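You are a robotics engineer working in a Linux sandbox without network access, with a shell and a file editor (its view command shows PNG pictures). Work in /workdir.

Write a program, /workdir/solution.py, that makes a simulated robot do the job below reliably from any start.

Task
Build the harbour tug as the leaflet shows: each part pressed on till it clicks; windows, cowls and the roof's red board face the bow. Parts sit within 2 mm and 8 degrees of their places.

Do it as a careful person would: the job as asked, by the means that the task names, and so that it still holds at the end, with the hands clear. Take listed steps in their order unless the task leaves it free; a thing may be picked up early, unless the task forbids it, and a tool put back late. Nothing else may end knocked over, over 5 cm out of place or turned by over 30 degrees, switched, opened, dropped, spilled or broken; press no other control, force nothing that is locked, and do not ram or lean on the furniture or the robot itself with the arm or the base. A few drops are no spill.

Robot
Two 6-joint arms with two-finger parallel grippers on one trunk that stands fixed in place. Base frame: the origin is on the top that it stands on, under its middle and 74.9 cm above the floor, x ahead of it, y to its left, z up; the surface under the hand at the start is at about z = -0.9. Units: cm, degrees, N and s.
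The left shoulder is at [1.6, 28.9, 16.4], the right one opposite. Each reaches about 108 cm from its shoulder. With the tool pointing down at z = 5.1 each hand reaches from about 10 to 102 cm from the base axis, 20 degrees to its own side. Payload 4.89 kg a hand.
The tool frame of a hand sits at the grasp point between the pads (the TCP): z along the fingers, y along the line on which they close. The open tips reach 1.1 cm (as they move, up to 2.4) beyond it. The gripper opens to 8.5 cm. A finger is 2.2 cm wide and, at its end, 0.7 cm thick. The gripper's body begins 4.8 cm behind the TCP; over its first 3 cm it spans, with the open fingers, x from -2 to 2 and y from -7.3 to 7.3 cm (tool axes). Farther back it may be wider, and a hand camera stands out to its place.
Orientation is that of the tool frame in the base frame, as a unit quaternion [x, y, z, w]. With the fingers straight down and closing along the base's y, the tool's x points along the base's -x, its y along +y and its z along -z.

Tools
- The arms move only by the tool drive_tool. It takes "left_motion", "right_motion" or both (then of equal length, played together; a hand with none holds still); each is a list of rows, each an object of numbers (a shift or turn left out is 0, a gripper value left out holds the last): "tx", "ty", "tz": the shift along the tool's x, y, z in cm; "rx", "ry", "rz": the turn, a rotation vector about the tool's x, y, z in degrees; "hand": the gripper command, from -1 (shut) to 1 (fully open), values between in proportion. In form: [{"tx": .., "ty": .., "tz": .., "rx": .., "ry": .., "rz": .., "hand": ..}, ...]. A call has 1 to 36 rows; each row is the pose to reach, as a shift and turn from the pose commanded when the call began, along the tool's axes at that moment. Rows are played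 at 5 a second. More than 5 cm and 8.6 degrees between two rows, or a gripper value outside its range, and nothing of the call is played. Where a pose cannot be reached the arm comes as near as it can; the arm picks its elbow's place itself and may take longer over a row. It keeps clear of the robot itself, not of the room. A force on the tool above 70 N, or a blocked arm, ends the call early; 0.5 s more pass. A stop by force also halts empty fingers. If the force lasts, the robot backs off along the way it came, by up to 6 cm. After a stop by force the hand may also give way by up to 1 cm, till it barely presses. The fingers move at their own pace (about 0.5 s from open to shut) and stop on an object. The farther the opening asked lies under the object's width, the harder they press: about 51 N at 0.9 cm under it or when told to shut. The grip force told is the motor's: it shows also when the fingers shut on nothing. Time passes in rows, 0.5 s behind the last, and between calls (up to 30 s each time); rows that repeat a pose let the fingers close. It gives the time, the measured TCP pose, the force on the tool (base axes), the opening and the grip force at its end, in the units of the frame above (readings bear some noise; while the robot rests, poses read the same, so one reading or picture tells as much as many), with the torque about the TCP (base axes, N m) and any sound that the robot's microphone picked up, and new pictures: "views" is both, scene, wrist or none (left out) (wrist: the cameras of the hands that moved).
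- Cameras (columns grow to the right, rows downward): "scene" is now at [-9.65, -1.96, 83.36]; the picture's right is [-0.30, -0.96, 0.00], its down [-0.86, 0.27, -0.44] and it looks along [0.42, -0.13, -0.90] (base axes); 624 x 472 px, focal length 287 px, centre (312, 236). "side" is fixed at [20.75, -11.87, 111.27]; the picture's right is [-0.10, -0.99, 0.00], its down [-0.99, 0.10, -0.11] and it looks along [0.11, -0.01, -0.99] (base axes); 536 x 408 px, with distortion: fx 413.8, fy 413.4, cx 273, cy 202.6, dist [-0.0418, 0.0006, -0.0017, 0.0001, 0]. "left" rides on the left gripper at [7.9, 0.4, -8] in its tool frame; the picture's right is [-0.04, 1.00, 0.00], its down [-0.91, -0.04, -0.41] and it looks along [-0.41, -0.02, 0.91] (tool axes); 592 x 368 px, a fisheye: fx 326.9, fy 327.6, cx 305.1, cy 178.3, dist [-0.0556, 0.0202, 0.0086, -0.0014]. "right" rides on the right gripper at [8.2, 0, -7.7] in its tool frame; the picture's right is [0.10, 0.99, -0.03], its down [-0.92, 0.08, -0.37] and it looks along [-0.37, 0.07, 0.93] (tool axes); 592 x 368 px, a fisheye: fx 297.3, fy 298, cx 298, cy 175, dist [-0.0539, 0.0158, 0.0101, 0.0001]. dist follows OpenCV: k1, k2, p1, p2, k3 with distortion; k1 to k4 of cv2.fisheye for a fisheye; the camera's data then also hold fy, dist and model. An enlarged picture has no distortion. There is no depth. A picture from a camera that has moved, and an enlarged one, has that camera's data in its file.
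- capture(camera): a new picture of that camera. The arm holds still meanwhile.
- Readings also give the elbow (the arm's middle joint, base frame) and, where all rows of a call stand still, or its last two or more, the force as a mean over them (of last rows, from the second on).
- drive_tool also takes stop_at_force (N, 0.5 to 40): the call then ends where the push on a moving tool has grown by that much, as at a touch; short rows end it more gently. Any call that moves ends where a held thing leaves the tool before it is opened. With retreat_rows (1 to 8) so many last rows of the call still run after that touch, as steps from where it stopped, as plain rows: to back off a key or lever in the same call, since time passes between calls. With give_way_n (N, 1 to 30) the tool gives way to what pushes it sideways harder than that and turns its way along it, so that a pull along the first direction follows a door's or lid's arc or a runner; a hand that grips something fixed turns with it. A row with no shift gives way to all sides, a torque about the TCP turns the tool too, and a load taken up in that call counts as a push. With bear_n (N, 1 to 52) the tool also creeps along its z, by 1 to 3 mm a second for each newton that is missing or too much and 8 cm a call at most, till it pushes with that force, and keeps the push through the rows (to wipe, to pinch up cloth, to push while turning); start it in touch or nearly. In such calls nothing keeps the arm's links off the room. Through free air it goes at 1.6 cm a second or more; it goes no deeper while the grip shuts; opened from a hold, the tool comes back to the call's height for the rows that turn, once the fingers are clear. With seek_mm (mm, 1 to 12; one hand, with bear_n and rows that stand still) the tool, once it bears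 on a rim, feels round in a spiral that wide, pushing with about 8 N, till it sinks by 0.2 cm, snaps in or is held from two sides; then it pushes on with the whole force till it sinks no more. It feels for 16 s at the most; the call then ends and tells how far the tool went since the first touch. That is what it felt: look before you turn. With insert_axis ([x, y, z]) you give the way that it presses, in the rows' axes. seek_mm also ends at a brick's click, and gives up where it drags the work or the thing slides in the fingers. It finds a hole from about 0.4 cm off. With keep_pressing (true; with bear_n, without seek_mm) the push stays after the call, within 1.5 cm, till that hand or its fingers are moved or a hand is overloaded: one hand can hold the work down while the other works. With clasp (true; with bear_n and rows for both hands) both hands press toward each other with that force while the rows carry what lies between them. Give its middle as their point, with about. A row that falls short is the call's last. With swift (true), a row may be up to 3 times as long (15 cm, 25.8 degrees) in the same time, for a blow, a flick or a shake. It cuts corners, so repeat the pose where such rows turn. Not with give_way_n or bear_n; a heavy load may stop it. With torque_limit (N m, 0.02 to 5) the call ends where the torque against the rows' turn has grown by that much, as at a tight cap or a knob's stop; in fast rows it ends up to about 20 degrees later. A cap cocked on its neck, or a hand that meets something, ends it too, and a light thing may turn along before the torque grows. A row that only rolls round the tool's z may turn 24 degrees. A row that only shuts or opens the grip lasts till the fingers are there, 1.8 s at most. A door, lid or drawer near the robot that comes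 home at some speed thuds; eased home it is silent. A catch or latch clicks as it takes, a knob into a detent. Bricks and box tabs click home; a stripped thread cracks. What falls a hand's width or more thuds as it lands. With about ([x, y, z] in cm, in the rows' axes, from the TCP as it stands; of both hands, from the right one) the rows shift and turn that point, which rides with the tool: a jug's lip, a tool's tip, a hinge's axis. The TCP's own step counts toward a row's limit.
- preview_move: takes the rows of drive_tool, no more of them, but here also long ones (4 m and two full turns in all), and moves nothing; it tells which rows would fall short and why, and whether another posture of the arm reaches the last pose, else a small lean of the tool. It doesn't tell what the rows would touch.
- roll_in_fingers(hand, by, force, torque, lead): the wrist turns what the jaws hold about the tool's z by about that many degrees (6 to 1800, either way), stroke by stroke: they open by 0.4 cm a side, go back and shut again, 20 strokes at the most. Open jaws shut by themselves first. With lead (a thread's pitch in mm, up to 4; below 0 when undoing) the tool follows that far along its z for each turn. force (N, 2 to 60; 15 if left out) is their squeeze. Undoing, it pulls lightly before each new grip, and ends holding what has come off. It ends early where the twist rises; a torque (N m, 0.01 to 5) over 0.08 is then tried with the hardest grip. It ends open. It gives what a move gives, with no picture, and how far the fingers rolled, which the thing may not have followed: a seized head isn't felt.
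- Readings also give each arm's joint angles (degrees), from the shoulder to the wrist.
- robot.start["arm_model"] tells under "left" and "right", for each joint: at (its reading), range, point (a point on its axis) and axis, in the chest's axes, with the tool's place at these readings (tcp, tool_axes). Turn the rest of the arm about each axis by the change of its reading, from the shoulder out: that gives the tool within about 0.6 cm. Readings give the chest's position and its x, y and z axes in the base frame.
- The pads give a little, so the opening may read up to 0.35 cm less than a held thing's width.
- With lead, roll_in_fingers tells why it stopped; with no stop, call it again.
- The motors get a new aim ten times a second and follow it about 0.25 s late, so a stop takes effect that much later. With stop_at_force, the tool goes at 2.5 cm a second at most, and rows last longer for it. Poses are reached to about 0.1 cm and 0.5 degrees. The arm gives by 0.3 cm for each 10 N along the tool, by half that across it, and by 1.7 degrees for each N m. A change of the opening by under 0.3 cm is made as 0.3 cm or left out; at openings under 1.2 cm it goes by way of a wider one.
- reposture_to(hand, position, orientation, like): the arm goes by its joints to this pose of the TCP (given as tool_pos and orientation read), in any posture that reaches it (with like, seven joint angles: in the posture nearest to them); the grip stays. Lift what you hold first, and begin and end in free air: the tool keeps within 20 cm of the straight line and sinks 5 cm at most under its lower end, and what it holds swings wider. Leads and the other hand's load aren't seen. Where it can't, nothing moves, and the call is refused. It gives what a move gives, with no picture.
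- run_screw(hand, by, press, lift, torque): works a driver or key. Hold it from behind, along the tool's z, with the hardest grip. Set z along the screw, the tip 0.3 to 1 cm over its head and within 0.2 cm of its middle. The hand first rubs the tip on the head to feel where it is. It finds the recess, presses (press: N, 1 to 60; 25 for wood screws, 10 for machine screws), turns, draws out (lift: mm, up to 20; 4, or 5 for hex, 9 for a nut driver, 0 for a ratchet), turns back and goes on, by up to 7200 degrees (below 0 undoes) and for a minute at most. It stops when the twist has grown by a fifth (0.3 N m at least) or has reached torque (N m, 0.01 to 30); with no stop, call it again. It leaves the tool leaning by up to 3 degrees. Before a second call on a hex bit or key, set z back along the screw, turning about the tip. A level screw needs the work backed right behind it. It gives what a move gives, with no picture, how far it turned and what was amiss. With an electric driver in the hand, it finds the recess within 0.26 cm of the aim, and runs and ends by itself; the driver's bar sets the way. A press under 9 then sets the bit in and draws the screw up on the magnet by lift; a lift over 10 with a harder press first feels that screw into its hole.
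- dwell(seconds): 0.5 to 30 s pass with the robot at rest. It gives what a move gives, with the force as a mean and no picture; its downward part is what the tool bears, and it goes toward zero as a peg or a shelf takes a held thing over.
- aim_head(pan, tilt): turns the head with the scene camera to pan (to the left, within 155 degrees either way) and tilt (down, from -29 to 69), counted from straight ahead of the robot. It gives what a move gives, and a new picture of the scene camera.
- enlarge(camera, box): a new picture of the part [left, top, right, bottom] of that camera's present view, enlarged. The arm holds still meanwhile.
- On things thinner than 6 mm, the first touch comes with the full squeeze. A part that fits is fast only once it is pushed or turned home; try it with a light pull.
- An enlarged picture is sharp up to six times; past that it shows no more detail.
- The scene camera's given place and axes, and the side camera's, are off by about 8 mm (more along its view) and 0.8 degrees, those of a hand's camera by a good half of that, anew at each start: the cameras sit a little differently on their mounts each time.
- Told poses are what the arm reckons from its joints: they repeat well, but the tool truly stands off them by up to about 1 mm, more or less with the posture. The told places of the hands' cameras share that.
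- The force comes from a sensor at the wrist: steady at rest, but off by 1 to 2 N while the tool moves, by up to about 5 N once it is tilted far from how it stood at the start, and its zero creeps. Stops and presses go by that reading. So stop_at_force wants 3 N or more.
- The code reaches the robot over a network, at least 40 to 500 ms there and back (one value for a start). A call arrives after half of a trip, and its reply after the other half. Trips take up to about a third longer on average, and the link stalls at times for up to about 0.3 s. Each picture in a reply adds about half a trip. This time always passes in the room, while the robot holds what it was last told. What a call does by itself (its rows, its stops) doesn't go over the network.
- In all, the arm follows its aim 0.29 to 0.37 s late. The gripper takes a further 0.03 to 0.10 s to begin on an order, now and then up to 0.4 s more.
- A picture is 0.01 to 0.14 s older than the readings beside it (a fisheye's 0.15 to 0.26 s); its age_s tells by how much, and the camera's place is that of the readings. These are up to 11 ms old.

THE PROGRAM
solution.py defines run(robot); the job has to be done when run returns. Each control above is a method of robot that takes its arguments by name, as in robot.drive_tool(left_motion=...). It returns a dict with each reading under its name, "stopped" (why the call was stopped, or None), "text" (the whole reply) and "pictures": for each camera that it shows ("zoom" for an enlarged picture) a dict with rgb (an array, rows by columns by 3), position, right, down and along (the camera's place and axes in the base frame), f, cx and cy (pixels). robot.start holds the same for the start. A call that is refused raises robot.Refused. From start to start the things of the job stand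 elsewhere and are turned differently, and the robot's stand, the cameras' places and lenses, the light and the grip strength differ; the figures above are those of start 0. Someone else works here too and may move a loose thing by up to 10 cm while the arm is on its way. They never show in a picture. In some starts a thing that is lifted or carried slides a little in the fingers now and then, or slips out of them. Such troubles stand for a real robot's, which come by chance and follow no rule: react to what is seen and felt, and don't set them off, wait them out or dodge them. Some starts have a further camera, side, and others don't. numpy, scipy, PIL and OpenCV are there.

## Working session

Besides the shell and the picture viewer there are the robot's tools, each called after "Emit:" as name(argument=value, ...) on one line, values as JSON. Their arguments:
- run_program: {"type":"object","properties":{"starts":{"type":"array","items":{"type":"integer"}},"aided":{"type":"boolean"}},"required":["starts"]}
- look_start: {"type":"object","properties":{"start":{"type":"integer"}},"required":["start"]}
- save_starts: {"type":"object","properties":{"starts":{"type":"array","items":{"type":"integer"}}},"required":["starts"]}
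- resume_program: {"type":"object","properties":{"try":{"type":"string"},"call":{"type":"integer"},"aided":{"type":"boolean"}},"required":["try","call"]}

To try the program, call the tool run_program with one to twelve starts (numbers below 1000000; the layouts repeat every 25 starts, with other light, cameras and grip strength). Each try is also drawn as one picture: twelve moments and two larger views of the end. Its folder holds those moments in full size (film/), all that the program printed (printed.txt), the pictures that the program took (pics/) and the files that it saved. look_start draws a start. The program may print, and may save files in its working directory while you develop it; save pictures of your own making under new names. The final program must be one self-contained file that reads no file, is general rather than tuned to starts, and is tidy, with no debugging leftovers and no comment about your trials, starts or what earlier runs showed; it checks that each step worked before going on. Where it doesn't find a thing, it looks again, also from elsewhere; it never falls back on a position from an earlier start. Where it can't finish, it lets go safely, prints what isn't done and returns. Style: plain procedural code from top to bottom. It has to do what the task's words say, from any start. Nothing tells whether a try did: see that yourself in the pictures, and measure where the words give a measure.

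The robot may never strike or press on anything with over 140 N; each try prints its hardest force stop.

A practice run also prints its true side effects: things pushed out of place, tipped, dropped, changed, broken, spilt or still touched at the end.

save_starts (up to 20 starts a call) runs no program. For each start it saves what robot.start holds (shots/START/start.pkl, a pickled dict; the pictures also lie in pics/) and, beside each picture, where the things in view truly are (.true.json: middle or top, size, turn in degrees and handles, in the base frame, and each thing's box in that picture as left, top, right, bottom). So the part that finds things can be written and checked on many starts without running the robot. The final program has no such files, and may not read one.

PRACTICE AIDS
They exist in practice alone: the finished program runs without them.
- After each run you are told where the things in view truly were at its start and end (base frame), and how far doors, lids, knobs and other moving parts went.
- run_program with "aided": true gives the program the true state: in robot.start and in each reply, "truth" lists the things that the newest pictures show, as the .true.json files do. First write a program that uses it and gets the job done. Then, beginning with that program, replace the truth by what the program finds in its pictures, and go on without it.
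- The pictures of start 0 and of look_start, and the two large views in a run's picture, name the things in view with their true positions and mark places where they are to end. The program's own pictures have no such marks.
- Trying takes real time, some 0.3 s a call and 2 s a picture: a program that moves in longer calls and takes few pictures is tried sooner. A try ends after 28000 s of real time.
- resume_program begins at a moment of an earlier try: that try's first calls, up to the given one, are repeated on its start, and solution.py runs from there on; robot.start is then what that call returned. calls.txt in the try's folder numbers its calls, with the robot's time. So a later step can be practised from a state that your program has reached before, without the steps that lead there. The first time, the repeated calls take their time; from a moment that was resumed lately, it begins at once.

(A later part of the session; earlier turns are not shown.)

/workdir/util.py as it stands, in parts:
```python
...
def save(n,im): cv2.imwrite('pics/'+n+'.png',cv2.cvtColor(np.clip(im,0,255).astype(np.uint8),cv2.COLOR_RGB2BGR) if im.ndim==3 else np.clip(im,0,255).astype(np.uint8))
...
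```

Emit:
run_program(starts=[270,284,285,286,287,288,289,291,292,297,298,299])

```text
start 270: the program ran to its end; ended at 2070 s after 912 calls; force stops 0; side effects: none; picture: runs/062_start270/film.png
truly, at the start (base frame, cm): deckhouse middle [43.4, 5.7, 2.2], turned -87.0 degrees; towing winch middle [44.0, 19.0, 2.1], turned -36.0 degrees; engine hatch middle [44.6, -5.4, 1.5], turned 90.0 degrees; lifeboat middle [53.0, 33.5, 0.8], turned -61.0 degrees; anchor windlass middle [18.3, -19.3, 0.6], turned 173.0 degrees; wheelhouse middle [41.0, -26.9, 2.2], turned -101.0 degrees; wheelhouse roof middle [20.3, -43.3, 0.5], turned -17.0 degrees; signal mast middle [25.8, 45.6, 1.1], turned -56.0 degrees; roof beacon middle [18.7, -4.0, 0.4], turned -171.0 degrees; smokestack middle [42.7, 28.9, 2.1], turned 152.0 degrees; smokestack crown middle [45.4, 55.6, 0.4], turned 55.0 degrees; bollard middle [46.3, 39.0, 1.3], turned -157.0 degrees; bollard middle [33.1, 53.6, 0.4], turned -61.0 degrees; bollard middle [37.8, -33.1, 1.3], turned 144.0 degrees; life raft middle [20.9, 32.2, 1.3], turned -48.0 degrees; life raft middle [32.6, -23.8, 1.3], turned 114.0 degrees
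truly, at the end (base frame, cm): deckhouse middle [29.3, 5.0, 6.2], turned -88.0 degrees; towing winch middle [29.0, 14.7, 6.1], turned -88.0 degrees; engine hatch middle [28.9, 19.0, 5.5], turned -88.0 degrees; lifeboat middle [28.9, 19.0, 6.9], turned -88.0 degrees; anchor windlass middle [29.6, -4.7, 5.8], turned 92.0 degrees; wheelhouse middle [29.4, 0.7, 8.8], turned -88.0 degrees; wheelhouse roof middle [29.4, 0.7, 10.7], turned -88.0 degrees; signal mast middle [29.4, 2.1, 14.8], turned -88.0 degrees; roof beacon middle [29.5, -0.7, 12.0], turned -65.0 degrees; smokestack middle [29.2, 6.2, 9.4], turned -111.0 degrees; smokestack crown middle [29.2, 6.2, 11.6], turned 144.0 degrees; bollard middle [27.0, 22.7, 5.7], turned 175.0 degrees; bollard middle [30.5, 22.8, 5.7], turned -34.0 degrees; bollard middle [29.7, -8.1, 5.7], turned -4.0 degrees; life raft middle [33.4, 9.4, 5.7], turned 92.0 degrees; life raft middle [24.9, 9.2, 5.7], turned -88.0 degrees
The tug is built.

start 284: the program ran to its end; ended at 1613 s after 756 calls; force stops 0; side effects: none; picture: runs/062_start284/film.png
truly, at the start (base frame, cm): deckhouse middle [42.4, -12.5, 1.8], turned 79.0 degrees; towing winch middle [41.7, 4.2, 1.7], turned 81.0 degrees; engine hatch middle [43.4, -25.7, 1.1], turned 164.0 degrees; lifeboat middle [35.8, 27.1, 1.3], turned -93.0 degrees; anchor windlass middle [36.2, -40.3, 1.1], turned -40.0 degrees; wheelhouse middle [47.2, -58.5, 1.5], turned -20.0 degrees; wheelhouse roof middle [50.5, -41.0, 0.6], turned -20.0 degrees; signal mast middle [50.5, 27.5, -0.2], turned 103.0 degrees; roof beacon middle [16.8, -16.5, 0.0], turned 128.0 degrees; smokestack middle [42.2, 0.1, 1.6], turned 45.0 degrees; smokestack crown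 middle [5.2, 24.6, -0.1], turned 45.0 degrees; bollard middle [20.5, 30.6, 0.0], turned 98.0 degrees; bollard middle [50.4, 18.8, 0.0], turned 31.0 degrees; bollard middle [22.0, -59.5, 0.0], turned 52.0 degrees; life raft middle [26.7, 25.2, 0.9], turned -140.0 degrees; life raft middle [20.7, -41.3, 0.9], turned 115.0 degrees
truly, at the end (base frame, cm): deckhouse middle [27.6, -16.0, 6.0], turned -91.0 degrees; towing winch middle [27.7, -5.8, 5.9], turned -91.0 degrees; engine hatch middle [27.8, -1.4, 5.3], turned -91.0 degrees; lifeboat middle [27.8, -1.4, 6.8], turned -91.0 degrees; anchor windlass middle [27.5, -26.3, 5.6], turned 90.0 degrees; wheelhouse middle [27.6, -20.6, 8.8], turned -91.0 degrees; wheelhouse roof middle [27.6, -20.6, 10.7], turned -90.0 degrees; signal mast middle [27.6, -19.1, 15.1], turned 90.0 degrees; roof beacon middle [27.6, -22.1, 12.1], turned -67.0 degrees; smokestack middle [27.6, -14.8, 9.4], turned -174.0 degrees; smokestack crown middle [27.6, -14.8, 11.7], turned 125.0 degrees; bollard middle [25.9, 2.6, 5.5], turned 146.0 degrees; bollard middle [29.7, 2.6, 5.5], turned -38.0 degrees; bollard middle [27.5, -29.9, 5.5], turned 161.0 degrees; life raft middle [23.2, -11.5, 5.5], turned -91.0 degrees; life raft middle [32.1, -11.6, 5.5], turned 89.0 degrees
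The tug is built.

start 285: the program ran to its end; ended at 1534 s after 731 calls; force stops 0; side effects: none; picture: runs/062_start285/film.png
truly, at the start (base frame, cm): deckhouse middle [45.6, 4.0, 2.1], turned 75.0 degrees; towing winch middle [36.4, 29.6, 2.0], turned 145.0 degrees; engine hatch middle [44.9, -8.4, 1.4], turned 117.0 degrees; lifeboat middle [47.6, 16.3, 1.6], turned 109.0 degrees; anchor windlass middle [49.5, -28.6, 0.5], turned 59.0 degrees; wheelhouse middle [38.4, -48.2, 1.3], turned 9.0 degrees; wheelhouse roof middle [20.3, -35.9, 1.2], turned -165.0 degrees; signal mast middle [37.4, 44.7, 0.8], turned 84.0 degrees; roof beacon middle [32.3, -40.0, 0.3], turned -153.0 degrees; smokestack middle [49.0, 50.4, 1.1], turned -17.0 degrees; smokestack crown middle [57.4, 27.2, 0.2], turned 87.0 degrees; bollard middle [49.4, 46.0, 0.3], turned 72.0 degrees; bollard middle [43.5, 26.0, 1.2], turned 164.0 degrees; bollard middle [40.3, -24.8, 1.2], turned -146.0 degrees; life raft middle [20.0, 8.3, 0.3], turned -93.0 degrees; life raft middle [28.3, -27.9, 1.2], turned -33.0 degrees
truly, at the end (base frame, cm): deckhouse middle [30.6, 2.7, 6.2], turned -97.0 degrees; towing winch middle [31.8, 12.7, 6.1], turned 83.0 degrees; engine hatch middle [32.3, 17.1, 5.5], turned 84.0 degrees; lifeboat middle [32.3, 17.1, 7.0], turned -97.0 degrees; anchor windlass middle [29.4, -7.5, 5.8], turned 83.0 degrees; wheelhouse middle [30.1, -1.8, 9.0], turned -97.0 degrees; wheelhouse roof middle [30.1, -1.8, 10.9], turned -97.0 degrees; signal mast middle [30.3, -0.3, 15.3], turned 84.0 degrees; roof beacon middle [29.9, -3.3, 12.3], turned -56.0 degrees; smokestack middle [30.8, 3.9, 9.6], turned 80.0 degrees; smokestack crown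 middle [30.8, 3.9, 11.9], turned -8.0 degrees; bollard middle [30.9, 21.2, 5.7], turned 169.0 degrees; bollard middle [34.6, 20.8, 5.7], turned 155.0 degrees; bollard middle [29.0, -11.0, 5.7], turned 4.0 degrees; life raft middle [35.5, 6.6, 5.7], turned 83.0 degrees; life raft middle [26.7, 7.6, 5.7], turned -96.0 degrees
Trying again: the cowl slipped out of the fingers.
The tug is built.

start 286: the program ran to its end; ended at 1760 s after 809 calls; force stops 0; side effects: none; picture: runs/062_start286/film.png
truly, at the start (base frame, cm): deckhouse middle [44.3, 6.4, 1.6], turned 95.0 degrees; towing winch middle [47.8, 45.9, 1.4], turned -114.0 degrees; engine hatch middle [41.3, -6.5, 0.9], turned 9.0 degrees; lifeboat middle [31.9, 32.7, 1.1], turned 153.0 degrees; anchor windlass middle [18.4, -35.8, 0.0], turned 50.0 degrees; wheelhouse middle [44.6, -24.9, 1.6], turned 112.0 degrees; wheelhouse roof middle [34.4, -40.1, -0.1], turned 24.0 degrees; signal mast middle [31.4, 54.5, -0.4], turned 146.0 degrees; roof beacon middle [51.3, -29.8, -0.2], turned -48.0 degrees; smokestack middle [43.8, 35.0, 1.4], turned 132.0 degrees; smokestack crown middle [43.5, 28.5, 0.6], turned -96.0 degrees; bollard middle [20.3, 53.1, -0.2], turned -41.0 degrees; bollard middle [26.5, 54.1, -0.2], turned 122.0 degrees; bollard middle [43.8, -18.3, 0.7], turned -104.0 degrees; life raft middle [42.3, 53.3, -0.2], turned 54.0 degrees; life raft middle [51.9, -18.0, -0.2], turned 140.0 degrees
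truly, at the end (base frame, cm): deckhouse middle [28.6, 6.0, 5.6], turned -90.0 degrees; towing winch middle [28.5, 15.7, 5.4], turned -90.0 degrees; engine hatch middle [28.5, 20.0, 4.8], turned -90.0 degrees; lifeboat middle [28.5, 20.0, 6.3], turned -90.0 degrees; anchor windlass middle [28.6, -3.9, 5.1], turned -90.0 degrees; wheelhouse middle [28.6, 1.6, 8.2], turned -90.0 degrees; wheelhouse roof middle [28.6, 1.6, 10.1], turned -90.0 degrees; signal mast middle [28.6, 3.0, 14.2], turned -89.0 degrees; roof beacon middle [28.6, 0.2, 11.4], turned 80.0 degrees; smokestack middle [28.6, 7.1, 8.8], turned -98.0 degrees; smokestack crown middle [28.6, 7.1, 11.0], turned 126.0 degrees; bollard middle [26.7, 23.7, 5.0], turned -159.0 degrees; bollard middle [30.3, 23.8, 5.0], turned 125.0 degrees; bollard middle [28.6, -7.3, 5.0], turned -12.0 degrees; life raft middle [24.3, 10.2, 5.1], turned -90.0 degrees; life raft middle [32.8, 10.2, 5.1], turned 90.0 degrees
The tug is built.

start 287: the program ran to its end; ended at 1506 s after 719 calls; force stops 0; side effects: none; picture: runs/062_start287/film.png
truly, at the start (base frame, cm): deckhouse middle [42.7, 1.0, 1.8], turned -79.0 degrees; towing winch middle [48.4, 30.7, 1.6], turned 95.0 degrees; engine hatch middle [41.6, -15.0, 1.0], turned -58.0 degrees; lifeboat middle [28.4, 23.9, 1.2], turned 39.0 degrees; anchor windlass middle [17.2, -21.0, 0.2], turned -13.0 degrees; wheelhouse middle [23.7, -36.2, 1.8], turned -82.0 degrees; wheelhouse roof middle [23.0, -42.7, 0.9], turned -11.0 degrees; signal mast middle [25.6, 48.2, -0.3], turned 86.0 degrees; roof beacon middle [48.5, -25.5, 0.8], turned 100.0 degrees; smokestack middle [17.1, 33.7, 0.7], turned 133.0 degrees; smokestack crown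 middle [47.7, 46.9, -0.1], turned -12.0 degrees; bollard middle [28.4, 34.2, 0.8], turned -40.0 degrees; bollard middle [31.3, 30.0, 0.8], turned 9.0 degrees; bollard middle [42.6, -40.8, 0.8], turned -95.0 degrees; life raft middle [44.4, 23.6, 0.8], turned 53.0 degrees; life raft middle [32.7, -37.0, 0.8], turned 149.0 degrees
truly, at the end (base frame, cm): deckhouse middle [29.2, -2.0, 5.8], turned -90.0 degrees; towing winch middle [29.2, 7.9, 5.7], turned 90.0 degrees; engine hatch middle [29.1, 12.3, 5.1], turned 90.0 degrees; lifeboat middle [29.1, 12.3, 6.6], turned -90.0 degrees; anchor windlass middle [29.2, -12.1, 5.4], turned -90.0 degrees; wheelhouse middle [29.2, -6.5, 8.5], turned -90.0 degrees; wheelhouse roof middle [29.2, -6.5, 10.4], turned -90.0 degrees; signal mast middle [29.2, -5.0, 14.7], turned 90.0 degrees; roof beacon middle [29.2, -7.9, 11.8], turned -22.0 degrees; smokestack middle [29.2, -0.9, 9.1], turned -57.0 degrees; smokestack crown middle [29.2, -0.9, 11.4], turned -95.0 degrees; bollard middle [29.3, -15.5, 5.3], turned -19.0 degrees; bollard middle [27.3, 16.1, 5.3], turned 146.0 degrees; bollard middle [31.0, 16.2, 5.3], turned 144.0 degrees; life raft middle [33.5, 2.4, 5.3], turned 89.0 degrees; life raft middle [24.8, 2.3, 5.3], turned -90.0 degrees
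The tug is built.

start 288: the program ran to its end; ended at 1827 s after 878 calls; force stops 0; side effects: none; picture: runs/062_start288/film.png
truly, at the start (base frame, cm): deckhouse middle [44.7, -8.4, 2.2], turned 91.0 degrees; towing winch middle [41.9, 20.2, 2.1], turned 169.0 degrees; engine hatch middle [38.0, -20.2, 1.5], turned -12.0 degrees; lifeboat middle [25.3, 18.7, 1.7], turned -172.0 degrees; anchor windlass middle [15.9, -31.8, 0.9], turned 174.0 degrees; wheelhouse middle [43.3, -44.7, 2.2], turned -145.0 degrees; wheelhouse roof middle [35.6, -43.3, 1.4], turned 160.0 degrees; signal mast middle [27.0, 41.7, 0.2], turned 161.0 degrees; roof beacon middle [24.3, -42.7, 1.3], turned -47.0 degrees; smokestack middle [55.6, 17.9, 1.2], turned -35.0 degrees; smokestack crown middle [32.1, 31.6, 1.2], turned 33.0 degrees; bollard middle [24.7, -32.9, 1.3], turned 75.0 degrees; bollard middle [23.7, 25.2, 1.3], turned 15.0 degrees; bollard middle [15.0, -23.1, 0.4], turned 118.0 degrees; life raft middle [48.1, 10.0, 1.3], turned 124.0 degrees; life raft middle [39.2, -26.2, 1.3], turned 144.0 degrees
truly, at the end (base frame, cm): deckhouse middle [28.4, -8.2, 6.2], turned -96.0 degrees; towing winch middle [29.4, 1.5, 6.1], turned 84.0 degrees; engine hatch middle [29.9, 5.8, 5.5], turned -96.0 degrees; lifeboat middle [29.9, 5.8, 7.0], turned -96.0 degrees; anchor windlass middle [27.4, -18.1, 5.8], turned 85.0 degrees; wheelhouse middle [27.9, -12.6, 8.9], turned -96.0 degrees; wheelhouse roof middle [27.9, -12.6, 10.8], turned -96.0 degrees; signal mast middle [28.1, -11.2, 15.0], turned -96.0 degrees; roof beacon middle [27.8, -14.0, 12.1], turned -15.0 degrees; smokestack middle [28.5, -7.1, 9.5], turned -84.0 degrees; smokestack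 crown middle [28.5, -7.1, 11.7], turned 12.0 degrees; bollard middle [27.0, -21.5, 5.7], turned -18.0 degrees; bollard middle [32.1, 9.4, 5.7], turned 111.0 degrees; bollard middle [28.5, 9.8, 5.7], turned -170.0 degrees; life raft middle [24.6, -3.5, 5.7], turned -97.0 degrees; life raft middle [33.1, -4.4, 5.7], turned 84.0 degrees
Trying again: the bollard slipped out of the fingers.
Trying again: the cowl slipped out of the fingers.
Trying again: the cowl slipped out of the fingers.
Trying again: the cowl slipped out of the fingers.
Trying again: the cowl slipped out of the fingers.
The tug is built.

start 289: the program ran to its end; ended at 1747 s after 762 calls; force stops 0; side effects: none; picture: runs/062_start289/film.png
truly, at the start (base frame, cm): deckhouse middle [46.6, 1.5, 1.9], turned 102.0 degrees; towing winch middle [47.8, -10.8, 1.7], turned -30.0 degrees; engine hatch middle [35.3, 37.6, 1.2], turned -102.0 degrees; lifeboat middle [30.0, 47.4, 1.1], turned 179.0 degrees; anchor windlass middle [43.0, -24.5, 1.1], turned 151.0 degrees; wheelhouse middle [50.6, -36.0, 1.9], turned -148.0 degrees; wheelhouse roof middle [23.9, -24.0, 0.8], turned 31.0 degrees; signal mast middle [49.4, 37.7, 0.4], turned -25.0 degrees; roof beacon middle [42.9, -43.6, 0.0], turned 116.0 degrees; smokestack middle [44.0, 43.1, 1.7], turned 166.0 degrees; smokestack crown middle [17.7, 50.0, 0.0], turned -96.0 degrees; bollard middle [18.4, 33.9, 0.1], turned -174.0 degrees; bollard middle [47.7, 26.7, 0.9], turned -29.0 degrees; bollard middle [41.1, -30.6, 0.9], turned 29.0 degrees; life raft middle [23.2, 35.3, 1.0], turned -98.0 degrees; life raft middle [47.5, -28.1, 1.0], turned 160.0 degrees
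truly, at the end (base frame, cm): deckhouse middle [31.7, 0.8, 6.0], turned -84.0 degrees; towing winch middle [30.6, 10.8, 5.8], turned 96.0 degrees; engine hatch middle [30.2, 15.1, 5.2], turned 96.0 degrees; lifeboat middle [30.2, 15.1, 6.7], turned 96.0 degrees; anchor windlass middle [32.7, -9.3, 5.5], turned -84.0 degrees; wheelhouse middle [32.1, -3.7, 8.7], turned -84.0 degrees; wheelhouse roof middle [32.1, -3.7, 10.6], turned -84.0 degrees; signal mast middle [32.0, -2.2, 14.9], turned 97.0 degrees; roof beacon middle [32.3, -5.1, 12.0], turned 157.0 degrees; smokestack middle [31.5, 2.0, 9.3], turned -66.0 degrees; smokestack crown middle [31.5, 2.0, 11.6], turned 173.0 degrees; bollard middle [31.6, 19.2, 5.4], turned 114.0 degrees; bollard middle [28.0, 18.8, 5.4], turned -171.0 degrees; bollard middle [33.0, -12.8, 5.4], turned -110.0 degrees; life raft middle [35.6, 5.6, 5.5], turned 96.0 degrees; life raft middle [26.9, 4.7, 5.5], turned -84.0 degrees
The tug is built.

start 291: the program ran to its end; ended at 1503 s after 749 calls; force stops 0; side effects: none; picture: runs/062_start291/film.png
truly, at the start (base frame, cm): deckhouse middle [45.6, -2.7, 1.9], turned -74.0 degrees; towing winch middle [49.8, 22.5, 1.8], turned 65.0 degrees; engine hatch middle [48.8, -14.7, 1.2], turned 163.0 degrees; lifeboat middle [30.8, 22.7, 1.4], turned -47.0 degrees; anchor windlass middle [39.9, -47.5, 0.3], turned -169.0 degrees; wheelhouse middle [29.6, -42.5, 1.9], turned -150.0 degrees; wheelhouse roof middle [47.6, -48.1, 0.3], turned -178.0 degrees; signal mast middle [35.6, 32.9, 0.8], turned 68.0 degrees; roof beacon middle [20.1, -31.1, 0.2], turned 166.0 degrees; smokestack middle [45.4, 29.8, 1.7], turned -114.0 degrees; smokestack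 crown middle [48.4, 33.5, 0.9], turned -63.0 degrees; bollard middle [42.5, -24.0, 1.0], turned -136.0 degrees; bollard middle [22.1, 42.5, 0.2], turned 32.0 degrees; bollard middle [28.1, -34.3, 1.0], turned 155.0 degrees; life raft middle [31.7, 36.8, 1.0], turned 88.0 degrees; life raft middle [48.9, -22.3, 1.0], turned -58.0 degrees
truly, at the end (base frame, cm): deckhouse middle [31.9, -4.8, 5.8], turned -86.0 degrees; towing winch middle [31.3, 4.8, 5.7], turned -86.0 degrees; engine hatch middle [31.0, 8.9, 5.1], turned -86.0 degrees; lifeboat middle [31.0, 8.9, 6.5], turned 93.0 degrees; anchor windlass middle [32.5, -14.5, 5.4], turned -86.0 degrees; wheelhouse middle [32.2, -9.1, 8.5], turned -86.0 degrees; wheelhouse roof middle [32.2, -9.1, 10.3], turned -86.0 degrees; signal mast middle [32.1, -7.7, 14.4], turned -86.0 degrees; roof beacon middle [32.2, -10.5, 11.6], turned -69.0 degrees; smokestack middle [31.8, -3.7, 9.0], turned -75.0 degrees; smokestack crown middle [31.8, -3.7, 11.2], turned 47.0 degrees; bollard middle [32.7, -17.9, 5.3], turned -132.0 degrees; bollard middle [32.6, 12.8, 5.3], turned 137.0 degrees; bollard middle [29.0, 12.6, 5.3], turned -177.0 degrees; life raft middle [27.4, -0.9, 5.3], turned -86.0 degrees; life raft middle [35.8, -0.4, 5.3], turned 93.0 degrees
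The tug is built.

start 292: the program ran to its end; ended at 1835 s after 795 calls; force stops 0; side effects: none; picture: runs/062_start292/film.png
truly, at the start (base frame, cm): deckhouse middle [46.4, 0.7, 1.5], turned 106.0 degrees; towing winch middle [53.1, 35.5, 1.0], turned 63.0 degrees; engine hatch middle [43.1, -15.7, 0.8], turned -20.0 degrees; lifeboat middle [23.4, 38.9, 1.0], turned -43.0 degrees; anchor windlass middle [45.3, -37.3, 0.7], turned 39.0 degrees; wheelhouse middle [37.0, -31.7, 1.5], turned 26.0 degrees; wheelhouse roof middle [39.3, -44.2, 0.7], turned 155.0 degrees; signal mast middle [45.1, 17.9, 0.3], turned 144.0 degrees; roof beacon middle [52.9, -35.0, 0.1], turned -1.0 degrees; smokestack middle [17.4, 35.9, 0.4], turned -87.0 degrees; smokestack crown middle [42.2, 46.3, -0.4], turned -128.0 degrees; bollard middle [48.3, 26.4, 0.6], turned 36.0 degrees; bollard middle [31.4, 32.4, 0.6], turned -19.0 degrees; bollard middle [32.3, -34.2, 0.6], turned -155.0 degrees; life raft middle [25.6, 26.6, 0.6], turned 56.0 degrees; life raft middle [43.2, -29.1, 0.6], turned 62.0 degrees
truly, at the end (base frame, cm): deckhouse middle [31.1, -4.3, 5.5], turned -90.0 degrees; towing winch middle [31.1, 5.5, 5.4], turned 90.0 degrees; engine hatch middle [31.0, 9.8, 4.8], turned -90.0 degrees; lifeboat middle [31.0, 9.8, 6.2], turned -90.0 degrees; anchor windlass middle [31.2, -14.2, 5.1], turned -90.0 degrees; wheelhouse middle [31.2, -8.7, 8.2], turned -90.0 degrees; wheelhouse roof middle [31.2, -8.7, 10.1], turned -90.0 degrees; signal mast middle [31.1, -7.3, 14.3], turned -90.0 degrees; roof beacon middle [31.2, -10.1, 11.4], turned -134.0 degrees; smokestack middle [31.1, -3.2, 8.8], turned 107.0 degrees; smokestack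 crown middle [31.1, -3.2, 11.0], turned -164.0 degrees; bollard middle [32.8, 13.6, 5.0], turned 121.0 degrees; bollard middle [31.2, -17.7, 5.0], turned -119.0 degrees; bollard middle [29.2, 13.6, 5.0], turned -169.0 degrees; life raft middle [35.4, 0.0, 5.0], turned 91.0 degrees; life raft middle [26.8, -0.1, 5.0], turned -89.0 degrees
Trying again: the bollard slipped out of the fingers.
Trying again: the bollard is no longer where it was.
Trying again: the deckhouse slipped out of the fingers.
The tug is built.

start 297: the program ran to its end; ended at 1627 s after 771 calls; force stops 0; side effects: none; picture: runs/062_start297/film.png
truly, at the start (base frame, cm): deckhouse middle [43.2, -12.7, 2.1], turned 84.0 degrees; towing winch middle [51.9, 28.4, 1.6], turned 76.0 degrees; engine hatch middle [42.1, -24.4, 1.4], turned -63.0 degrees; lifeboat middle [45.1, 2.1, 1.6], turned 25.0 degrees; anchor windlass middle [19.9, -43.3, 0.5], turned 2.0 degrees; wheelhouse middle [52.1, -40.7, 1.7], turned 116.0 degrees; wheelhouse roof middle [20.4, -50.1, 1.0], turned -74.0 degrees; signal mast middle [35.0, 28.6, 0.9], turned -9.0 degrees; roof beacon middle [48.2, -32.1, 1.1], turned 154.0 degrees; smokestack middle [26.6, 28.4, 1.9], turned 129.0 degrees; smokestack crown middle [48.2, 36.7, 0.2], turned -105.0 degrees; bollard middle [17.7, 20.8, 0.3], turned 167.0 degrees; bollard middle [34.3, 12.2, 1.2], turned 157.0 degrees; bollard middle [29.4, -57.1, 0.3], turned 140.0 degrees; life raft middle [31.6, 17.2, 1.2], turned -129.0 degrees; life raft middle [23.8, -38.0, 1.2], turned -78.0 degrees
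truly, at the end (base frame, cm): deckhouse middle [30.1, -12.8, 6.0], turned -90.0 degrees; towing winch middle [30.1, -3.2, 5.8], turned -90.0 degrees; engine hatch middle [30.1, 1.0, 5.3], turned -90.0 degrees; lifeboat middle [30.1, 1.0, 6.7], turned -90.0 degrees; anchor windlass middle [30.1, -22.5, 5.6], turned 90.0 degrees; wheelhouse middle [30.1, -17.1, 8.6], turned -90.0 degrees; wheelhouse roof middle [30.1, -17.1, 10.4], turned -90.0 degrees; signal mast middle [30.1, -15.7, 14.5], turned 90.0 degrees; roof beacon middle [30.1, -18.5, 11.8], turned -54.0 degrees; smokestack middle [30.1, -11.7, 9.2], turned 97.0 degrees; smokestack crown middle [30.1, -11.7, 11.4], turned -65.0 degrees; bollard middle [31.8, 4.7, 5.5], turned 155.0 degrees; bollard middle [28.3, 4.7, 5.5], turned -174.0 degrees; bollard middle [30.2, -25.9, 5.5], turned -11.0 degrees; life raft middle [34.3, -8.6, 5.5], turned 90.0 degrees; life raft middle [25.9, -8.6, 5.5], turned -90.0 degrees
The tug is built.

start 298: the program ran to its end; ended at 1867 s after 737 calls; force stops 0; side effects: none; picture: runs/062_start298/film.png
truly, at the start (base frame, cm): deckhouse middle [44.8, 3.8, 1.7], turned 88.0 degrees; towing winch middle [35.7, 46.5, 1.6], turned -8.0 degrees; engine hatch middle [44.3, -10.7, 1.0], turned -35.0 degrees; lifeboat middle [40.8, 29.4, 1.2], turned -70.0 degrees; anchor windlass middle [25.8, -38.3, 0.1], turned -127.0 degrees; wheelhouse middle [24.9, -27.1, 1.7], turned -148.0 degrees; wheelhouse roof middle [35.9, -27.1, 0.9], turned 5.0 degrees; signal mast middle [39.6, 37.3, 0.5], turned 79.0 degrees; roof beacon middle [41.2, -20.7, 0.7], turned -153.0 degrees; smokestack middle [45.5, 37.3, 1.5], turned -96.0 degrees; smokestack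 crown middle [22.9, 45.9, 0.4], turned 17.0 degrees; bollard middle [53.6, 49.3, -0.1], turned -118.0 degrees; bollard middle [48.3, 19.6, 0.8], turned -102.0 degrees; bollard middle [30.0, -39.5, -0.1], turned 170.0 degrees; life raft middle [43.7, 17.6, 0.8], turned -19.0 degrees; life raft middle [38.6, -41.8, -0.1], turned -169.0 degrees
truly, at the end (base frame, cm): deckhouse middle [28.6, 3.8, 5.9], turned -95.0 degrees; towing winch middle [29.5, 14.0, 5.8], turned -95.0 degrees; engine hatch middle [29.9, 18.4, 5.2], turned -95.0 degrees; lifeboat middle [29.9, 18.4, 6.7], turned -95.0 degrees; anchor windlass middle [27.7, -6.4, 5.5], turned 85.0 degrees; wheelhouse middle [28.2, -0.7, 8.7], turned -95.0 degrees; wheelhouse roof middle [28.2, -0.7, 10.6], turned -95.0 degrees; signal mast middle [28.3, 0.8, 15.0], turned 85.0 degrees; roof beacon middle [28.1, -2.2, 12.0], turned -41.0 degrees; smokestack middle [28.7, 5.0, 9.3], turned -24.0 degrees; smokestack crown middle [28.7, 5.0, 11.6], turned -80.0 degrees; bollard middle [28.4, 22.5, 5.4], turned 172.0 degrees; bollard middle [32.2, 22.2, 5.4], turned -84.0 degrees; bollard middle [27.4, -10.0, 5.4], turned -167.0 degrees; life raft middle [33.5, 7.9, 5.4], turned 85.0 degrees; life raft middle [24.6, 8.7, 5.4], turned -95.0 degrees
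The tug is built.

start 299: the program ran to its end; ended at 1898 s after 802 calls; force stops 0; side effects: none; picture: runs/062_start299/film.png
truly, at the start (base frame, cm): deckhouse middle [45.7, -2.6, 1.6], turned 88.0 degrees; towing winch middle [49.4, 32.3, 1.4], turned -21.0 degrees; engine hatch middle [43.4, -17.3, 0.8], turned 44.0 degrees; lifeboat middle [28.6, 38.8, 1.0], turned 140.0 degrees; anchor windlass middle [45.5, -23.8, 0.8], turned -178.0 degrees; wheelhouse middle [45.0, -54.9, 0.7], turned 134.0 degrees; wheelhouse roof middle [22.4, -50.0, 0.4], turned 92.0 degrees; signal mast middle [20.9, 32.6, 0.2], turned 135.0 degrees; roof beacon middle [22.9, -36.9, 0.6], turned -153.0 degrees; smokestack middle [25.3, 18.7, 1.4], turned -36.0 degrees; smokestack crown middle [29.7, 21.8, 0.5], turned -75.0 degrees; bollard middle [50.5, 24.3, 0.6], turned -106.0 degrees; bollard middle [42.9, 33.4, 0.6], turned -10.0 degrees; bollard middle [19.8, -15.1, -0.2], turned -39.0 degrees; life raft middle [48.7, 14.3, 0.6], turned 56.0 degrees; life raft middle [34.9, -44.7, 0.6], turned -165.0 degrees
truly, at the end (base frame, cm): deckhouse middle [30.3, -6.5, 5.7], turned -90.0 degrees; towing winch middle [30.2, 3.6, 5.6], turned -90.0 degrees; engine hatch middle [30.1, 8.1, 5.0], turned -90.0 degrees; lifeboat middle [30.1, 8.1, 6.5], turned 90.0 degrees; anchor windlass middle [30.3, -16.8, 5.3], turned 91.0 degrees; wheelhouse middle [30.3, -11.1, 8.5], turned -90.0 degrees; wheelhouse roof middle [30.3, -11.1, 10.4], turned -89.0 degrees; signal mast middle [30.3, -9.6, 14.8], turned -89.0 degrees; roof beacon middle [30.3, -12.6, 11.8], turned 24.0 degrees; smokestack middle [30.2, -5.4, 9.1], turned -16.0 degrees; smokestack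 crown middle [30.2, -5.4, 11.4], turned -89.0 degrees; bollard middle [32.0, 12.0, 5.2], turned 165.0 degrees; bollard middle [30.4, -20.4, 5.2], turned -2.0 degrees; bollard middle [28.2, 12.0, 5.2], turned 178.0 degrees; life raft middle [34.7, -2.1, 5.2], turned 91.0 degrees; life raft middle [25.8, -2.1, 5.2], turned -89.0 degrees
The tug is built.
```

```bash
cd /workdir && cmp solution.py keep/final_d.py && echo same && wc -l solution.py && ls -d runs/062_* && ls runs/062_start284 && ls runs/062_start284/pics | tail -8
```

```text
same
2433 solution.py
runs/062_start270
runs/062_start284
runs/062_start285
runs/062_start286
runs/062_start287
runs/062_start288
runs/062_start289
runs/062_start291
runs/062_start292
runs/062_start297
runs/062_start298
runs/062_start299
calls.txt
film
film.png
pics
printed.txt
solution.py
788_zoom.json
788_zoom.png
792_zoom.json
792_zoom.png
798_zoom.json
798_zoom.png
808_zoom.json
808_zoom.png
```

```bash
cd /workdir && grep -n -i -E "truth|open\(|pickle|imwrite|\.save|debug|start [0-9]|trial" solution.py; python -c "import ast;ast.parse(open('solution.py').read());print('ok')"; tail -60 solution.py
```

```text
737:    def is_open(route, room):
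744:        if is_open(route, 2):
749:        if is_open([trees[0][-1][-1], q], 1):
762:            if is_open([tree[-1][-1], mate[-1]], room):
765:                    if is_open([route[k - 1], route[k + 1]], room):
ok

def start_up(robot):
    """Finds the hull, from it the bench, and the true places of the cameras. Till then, the arms keep well away from all."""
    vars(world).update(robot=robot, reading=robot.start, rest={}, trail={hand: [] for hand in SIDE}, daring=0, lenience=1,
                       held=None, dropped=None, loose=[], hints=[], seats=[], clicks=0, pops=0, missing_clicks=0,
                       grey={}, tints=dict(TINTS), scale=.98, hull=shift((32, 0, 4)) @ turn(Z, -90))
    world.mount = {hand: inv(tool(hand)) @ camera_pose(robot.start['pictures'][hand]) for hand in SIDE}
    world.mount_error = {hand: np.eye(4) for hand in SIDE}
    world.room = {'bench': shift((30, 0, 4)) @ bench_boxes(12), 'clutter': box([(0, -70, -2)], [(70, 70, 9)]),
                  'leaflet': leaflet_boxes(np.array([49., 40, 0]), np.array([49., -42, 0]))}
    model_boat()
    draw_back()
    world.hull = persist(find_hull, 'left')
    place_bench()
    for hand in SIDE:
        persist(park, hand)
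    persist(calibrate)
    place_bench()
    build_kit()
    world.seats = list_seats()


def place_bench():
    """Lays out the room around the hull, with ample space for the things that are not yet mapped."""
    bench = world.bench = shift(world.hull[:3, 3]) @ turn(Z, np.degrees(np.arctan(world.hull[1, 1] / world.hull[0, 1])))
    world.room.update(bench=bench @ bench_boxes(0), clutter=bench @ box([(-30, 42, -5)], [(40, 80, 4)]),
                      leaflet=bench @ leaflet_boxes(np.array([20., 28, -5]), np.array([20., -29, -5])))


def build():
    """Fills the seats in the leaflet's order, and sees to it after each that all the parts are still fast."""
    for _ in range(2 * len(world.seats)):
        seat = next((seat for seat in world.seats if not seat.filled), None)
        if not seat:
            return
        hand = fill(seat)
        for _ in range(6):
            if clicks_owed() > 0:
                mend(seat, hand)
    raise GiveUp('the parts keep coming off')


def run(robot):
    """Builds the tug, and ends with both hands empty and clear of it."""
    try:
        start_up(robot)
        persist(survey, 0)
        build()
        if world.missing_clicks + clicks_owed() > 0:
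            print('Not finished: all parts are on, but one that came loose has not clicked home again.')
        else:
            print('The tug is built.')
    except (GiveUp, Trouble, robot.Refused) as reason:
        missing = [seat.kind for seat in world.seats if not seat.filled]
        print(f'Not finished: {reason}. Not fitted: {", ".join(missing) or "all parts"}.')
    for step in [recover], [use, 'left'], [use, 'right']:
        try:
            persist(*step)
        except (Trouble, robot.Refused) as reason:
            print(f'The hands could not be cleared: {reason}.')
```

```bash
cd /workdir && ls runs/062_start284/film && python - <<'E'
from PIL import Image
import glob
for f in sorted(glob.glob('runs/062_start284/film/*')): print(f, Image.open(f).size)
print(Image.open('runs/062_start284/film.png').size)
import os
fs=sorted(glob.glob('runs/062_start284/pics/*.png'),key=lambda s:int(os.path.basename(s).split('_')[0]))
for f in fs[-6:]: print(f, Image.open(f).size)
E
rm -f pics/a.png pics/b.png; python - <<'E'
from PIL import Image, ImageDraw
import glob, os
ds=sorted(glob.glob('runs/062_start*'))
for name,part in (('a',ds[:6]),('b',ds[6:])):
    M=Image.new('RGB',(3*600,2*500))
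    for i,d in enumerate(part):
        fs=sorted(glob.glob(d+'/pics/*_zoom.png'),key=lambda s:int(os.path.basename(s).split('_')[0]))
        im=Image.open(fs[-1]).convert('RGB'); im.thumbnail((600,500))
        ImageDraw.Draw(im).text((4,4),d[-3:],fill=(255,0,255))
        M.paste(im,((i%3)*600,(i//3)*500))
    M.save(f'pics/{name}.png')
E
```

```text
00_0s.png
01_47s.png
02_106s.png
03_158s.png
04_259s.png
05_362s.png
06_566s.png
07_780s.png
08_962s.png
09_1126s.png
10_1387s.png
11_1613s.png
runs/062_start284/film/00_0s.png (640, 400)
runs/062_start284/film/01_47s.png (640, 400)
runs/062_start284/film/02_106s.png (640, 400)
runs/062_start284/film/03_158s.png (640, 400)
runs/062_start284/film/04_259s.png (640, 400)
runs/062_start284/film/05_362s.png (640, 400)
runs/062_start284/film/06_566s.png (640, 400)
runs/062_start284/film/07_780s.png (640, 400)
runs/062_start284/film/08_962s.png (640, 400)
runs/062_start284/film/09_1126s.png (640, 400)
runs/062_start284/film/10_1387s.png (640, 400)
runs/062_start284/film/11_1613s.png (640, 400)
(1280, 1000)
runs/062_start284/pics/773_zoom.png (592, 592)
runs/062_start284/pics/785_zoom.png (592, 592)
runs/062_start284/pics/788_zoom.png (592, 592)
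runs/062_start284/pics/792_zoom.png (592, 592)
runs/062_start284/pics/798_zoom.png (592, 592)
runs/062_start284/pics/808_zoom.png (592, 592)
```

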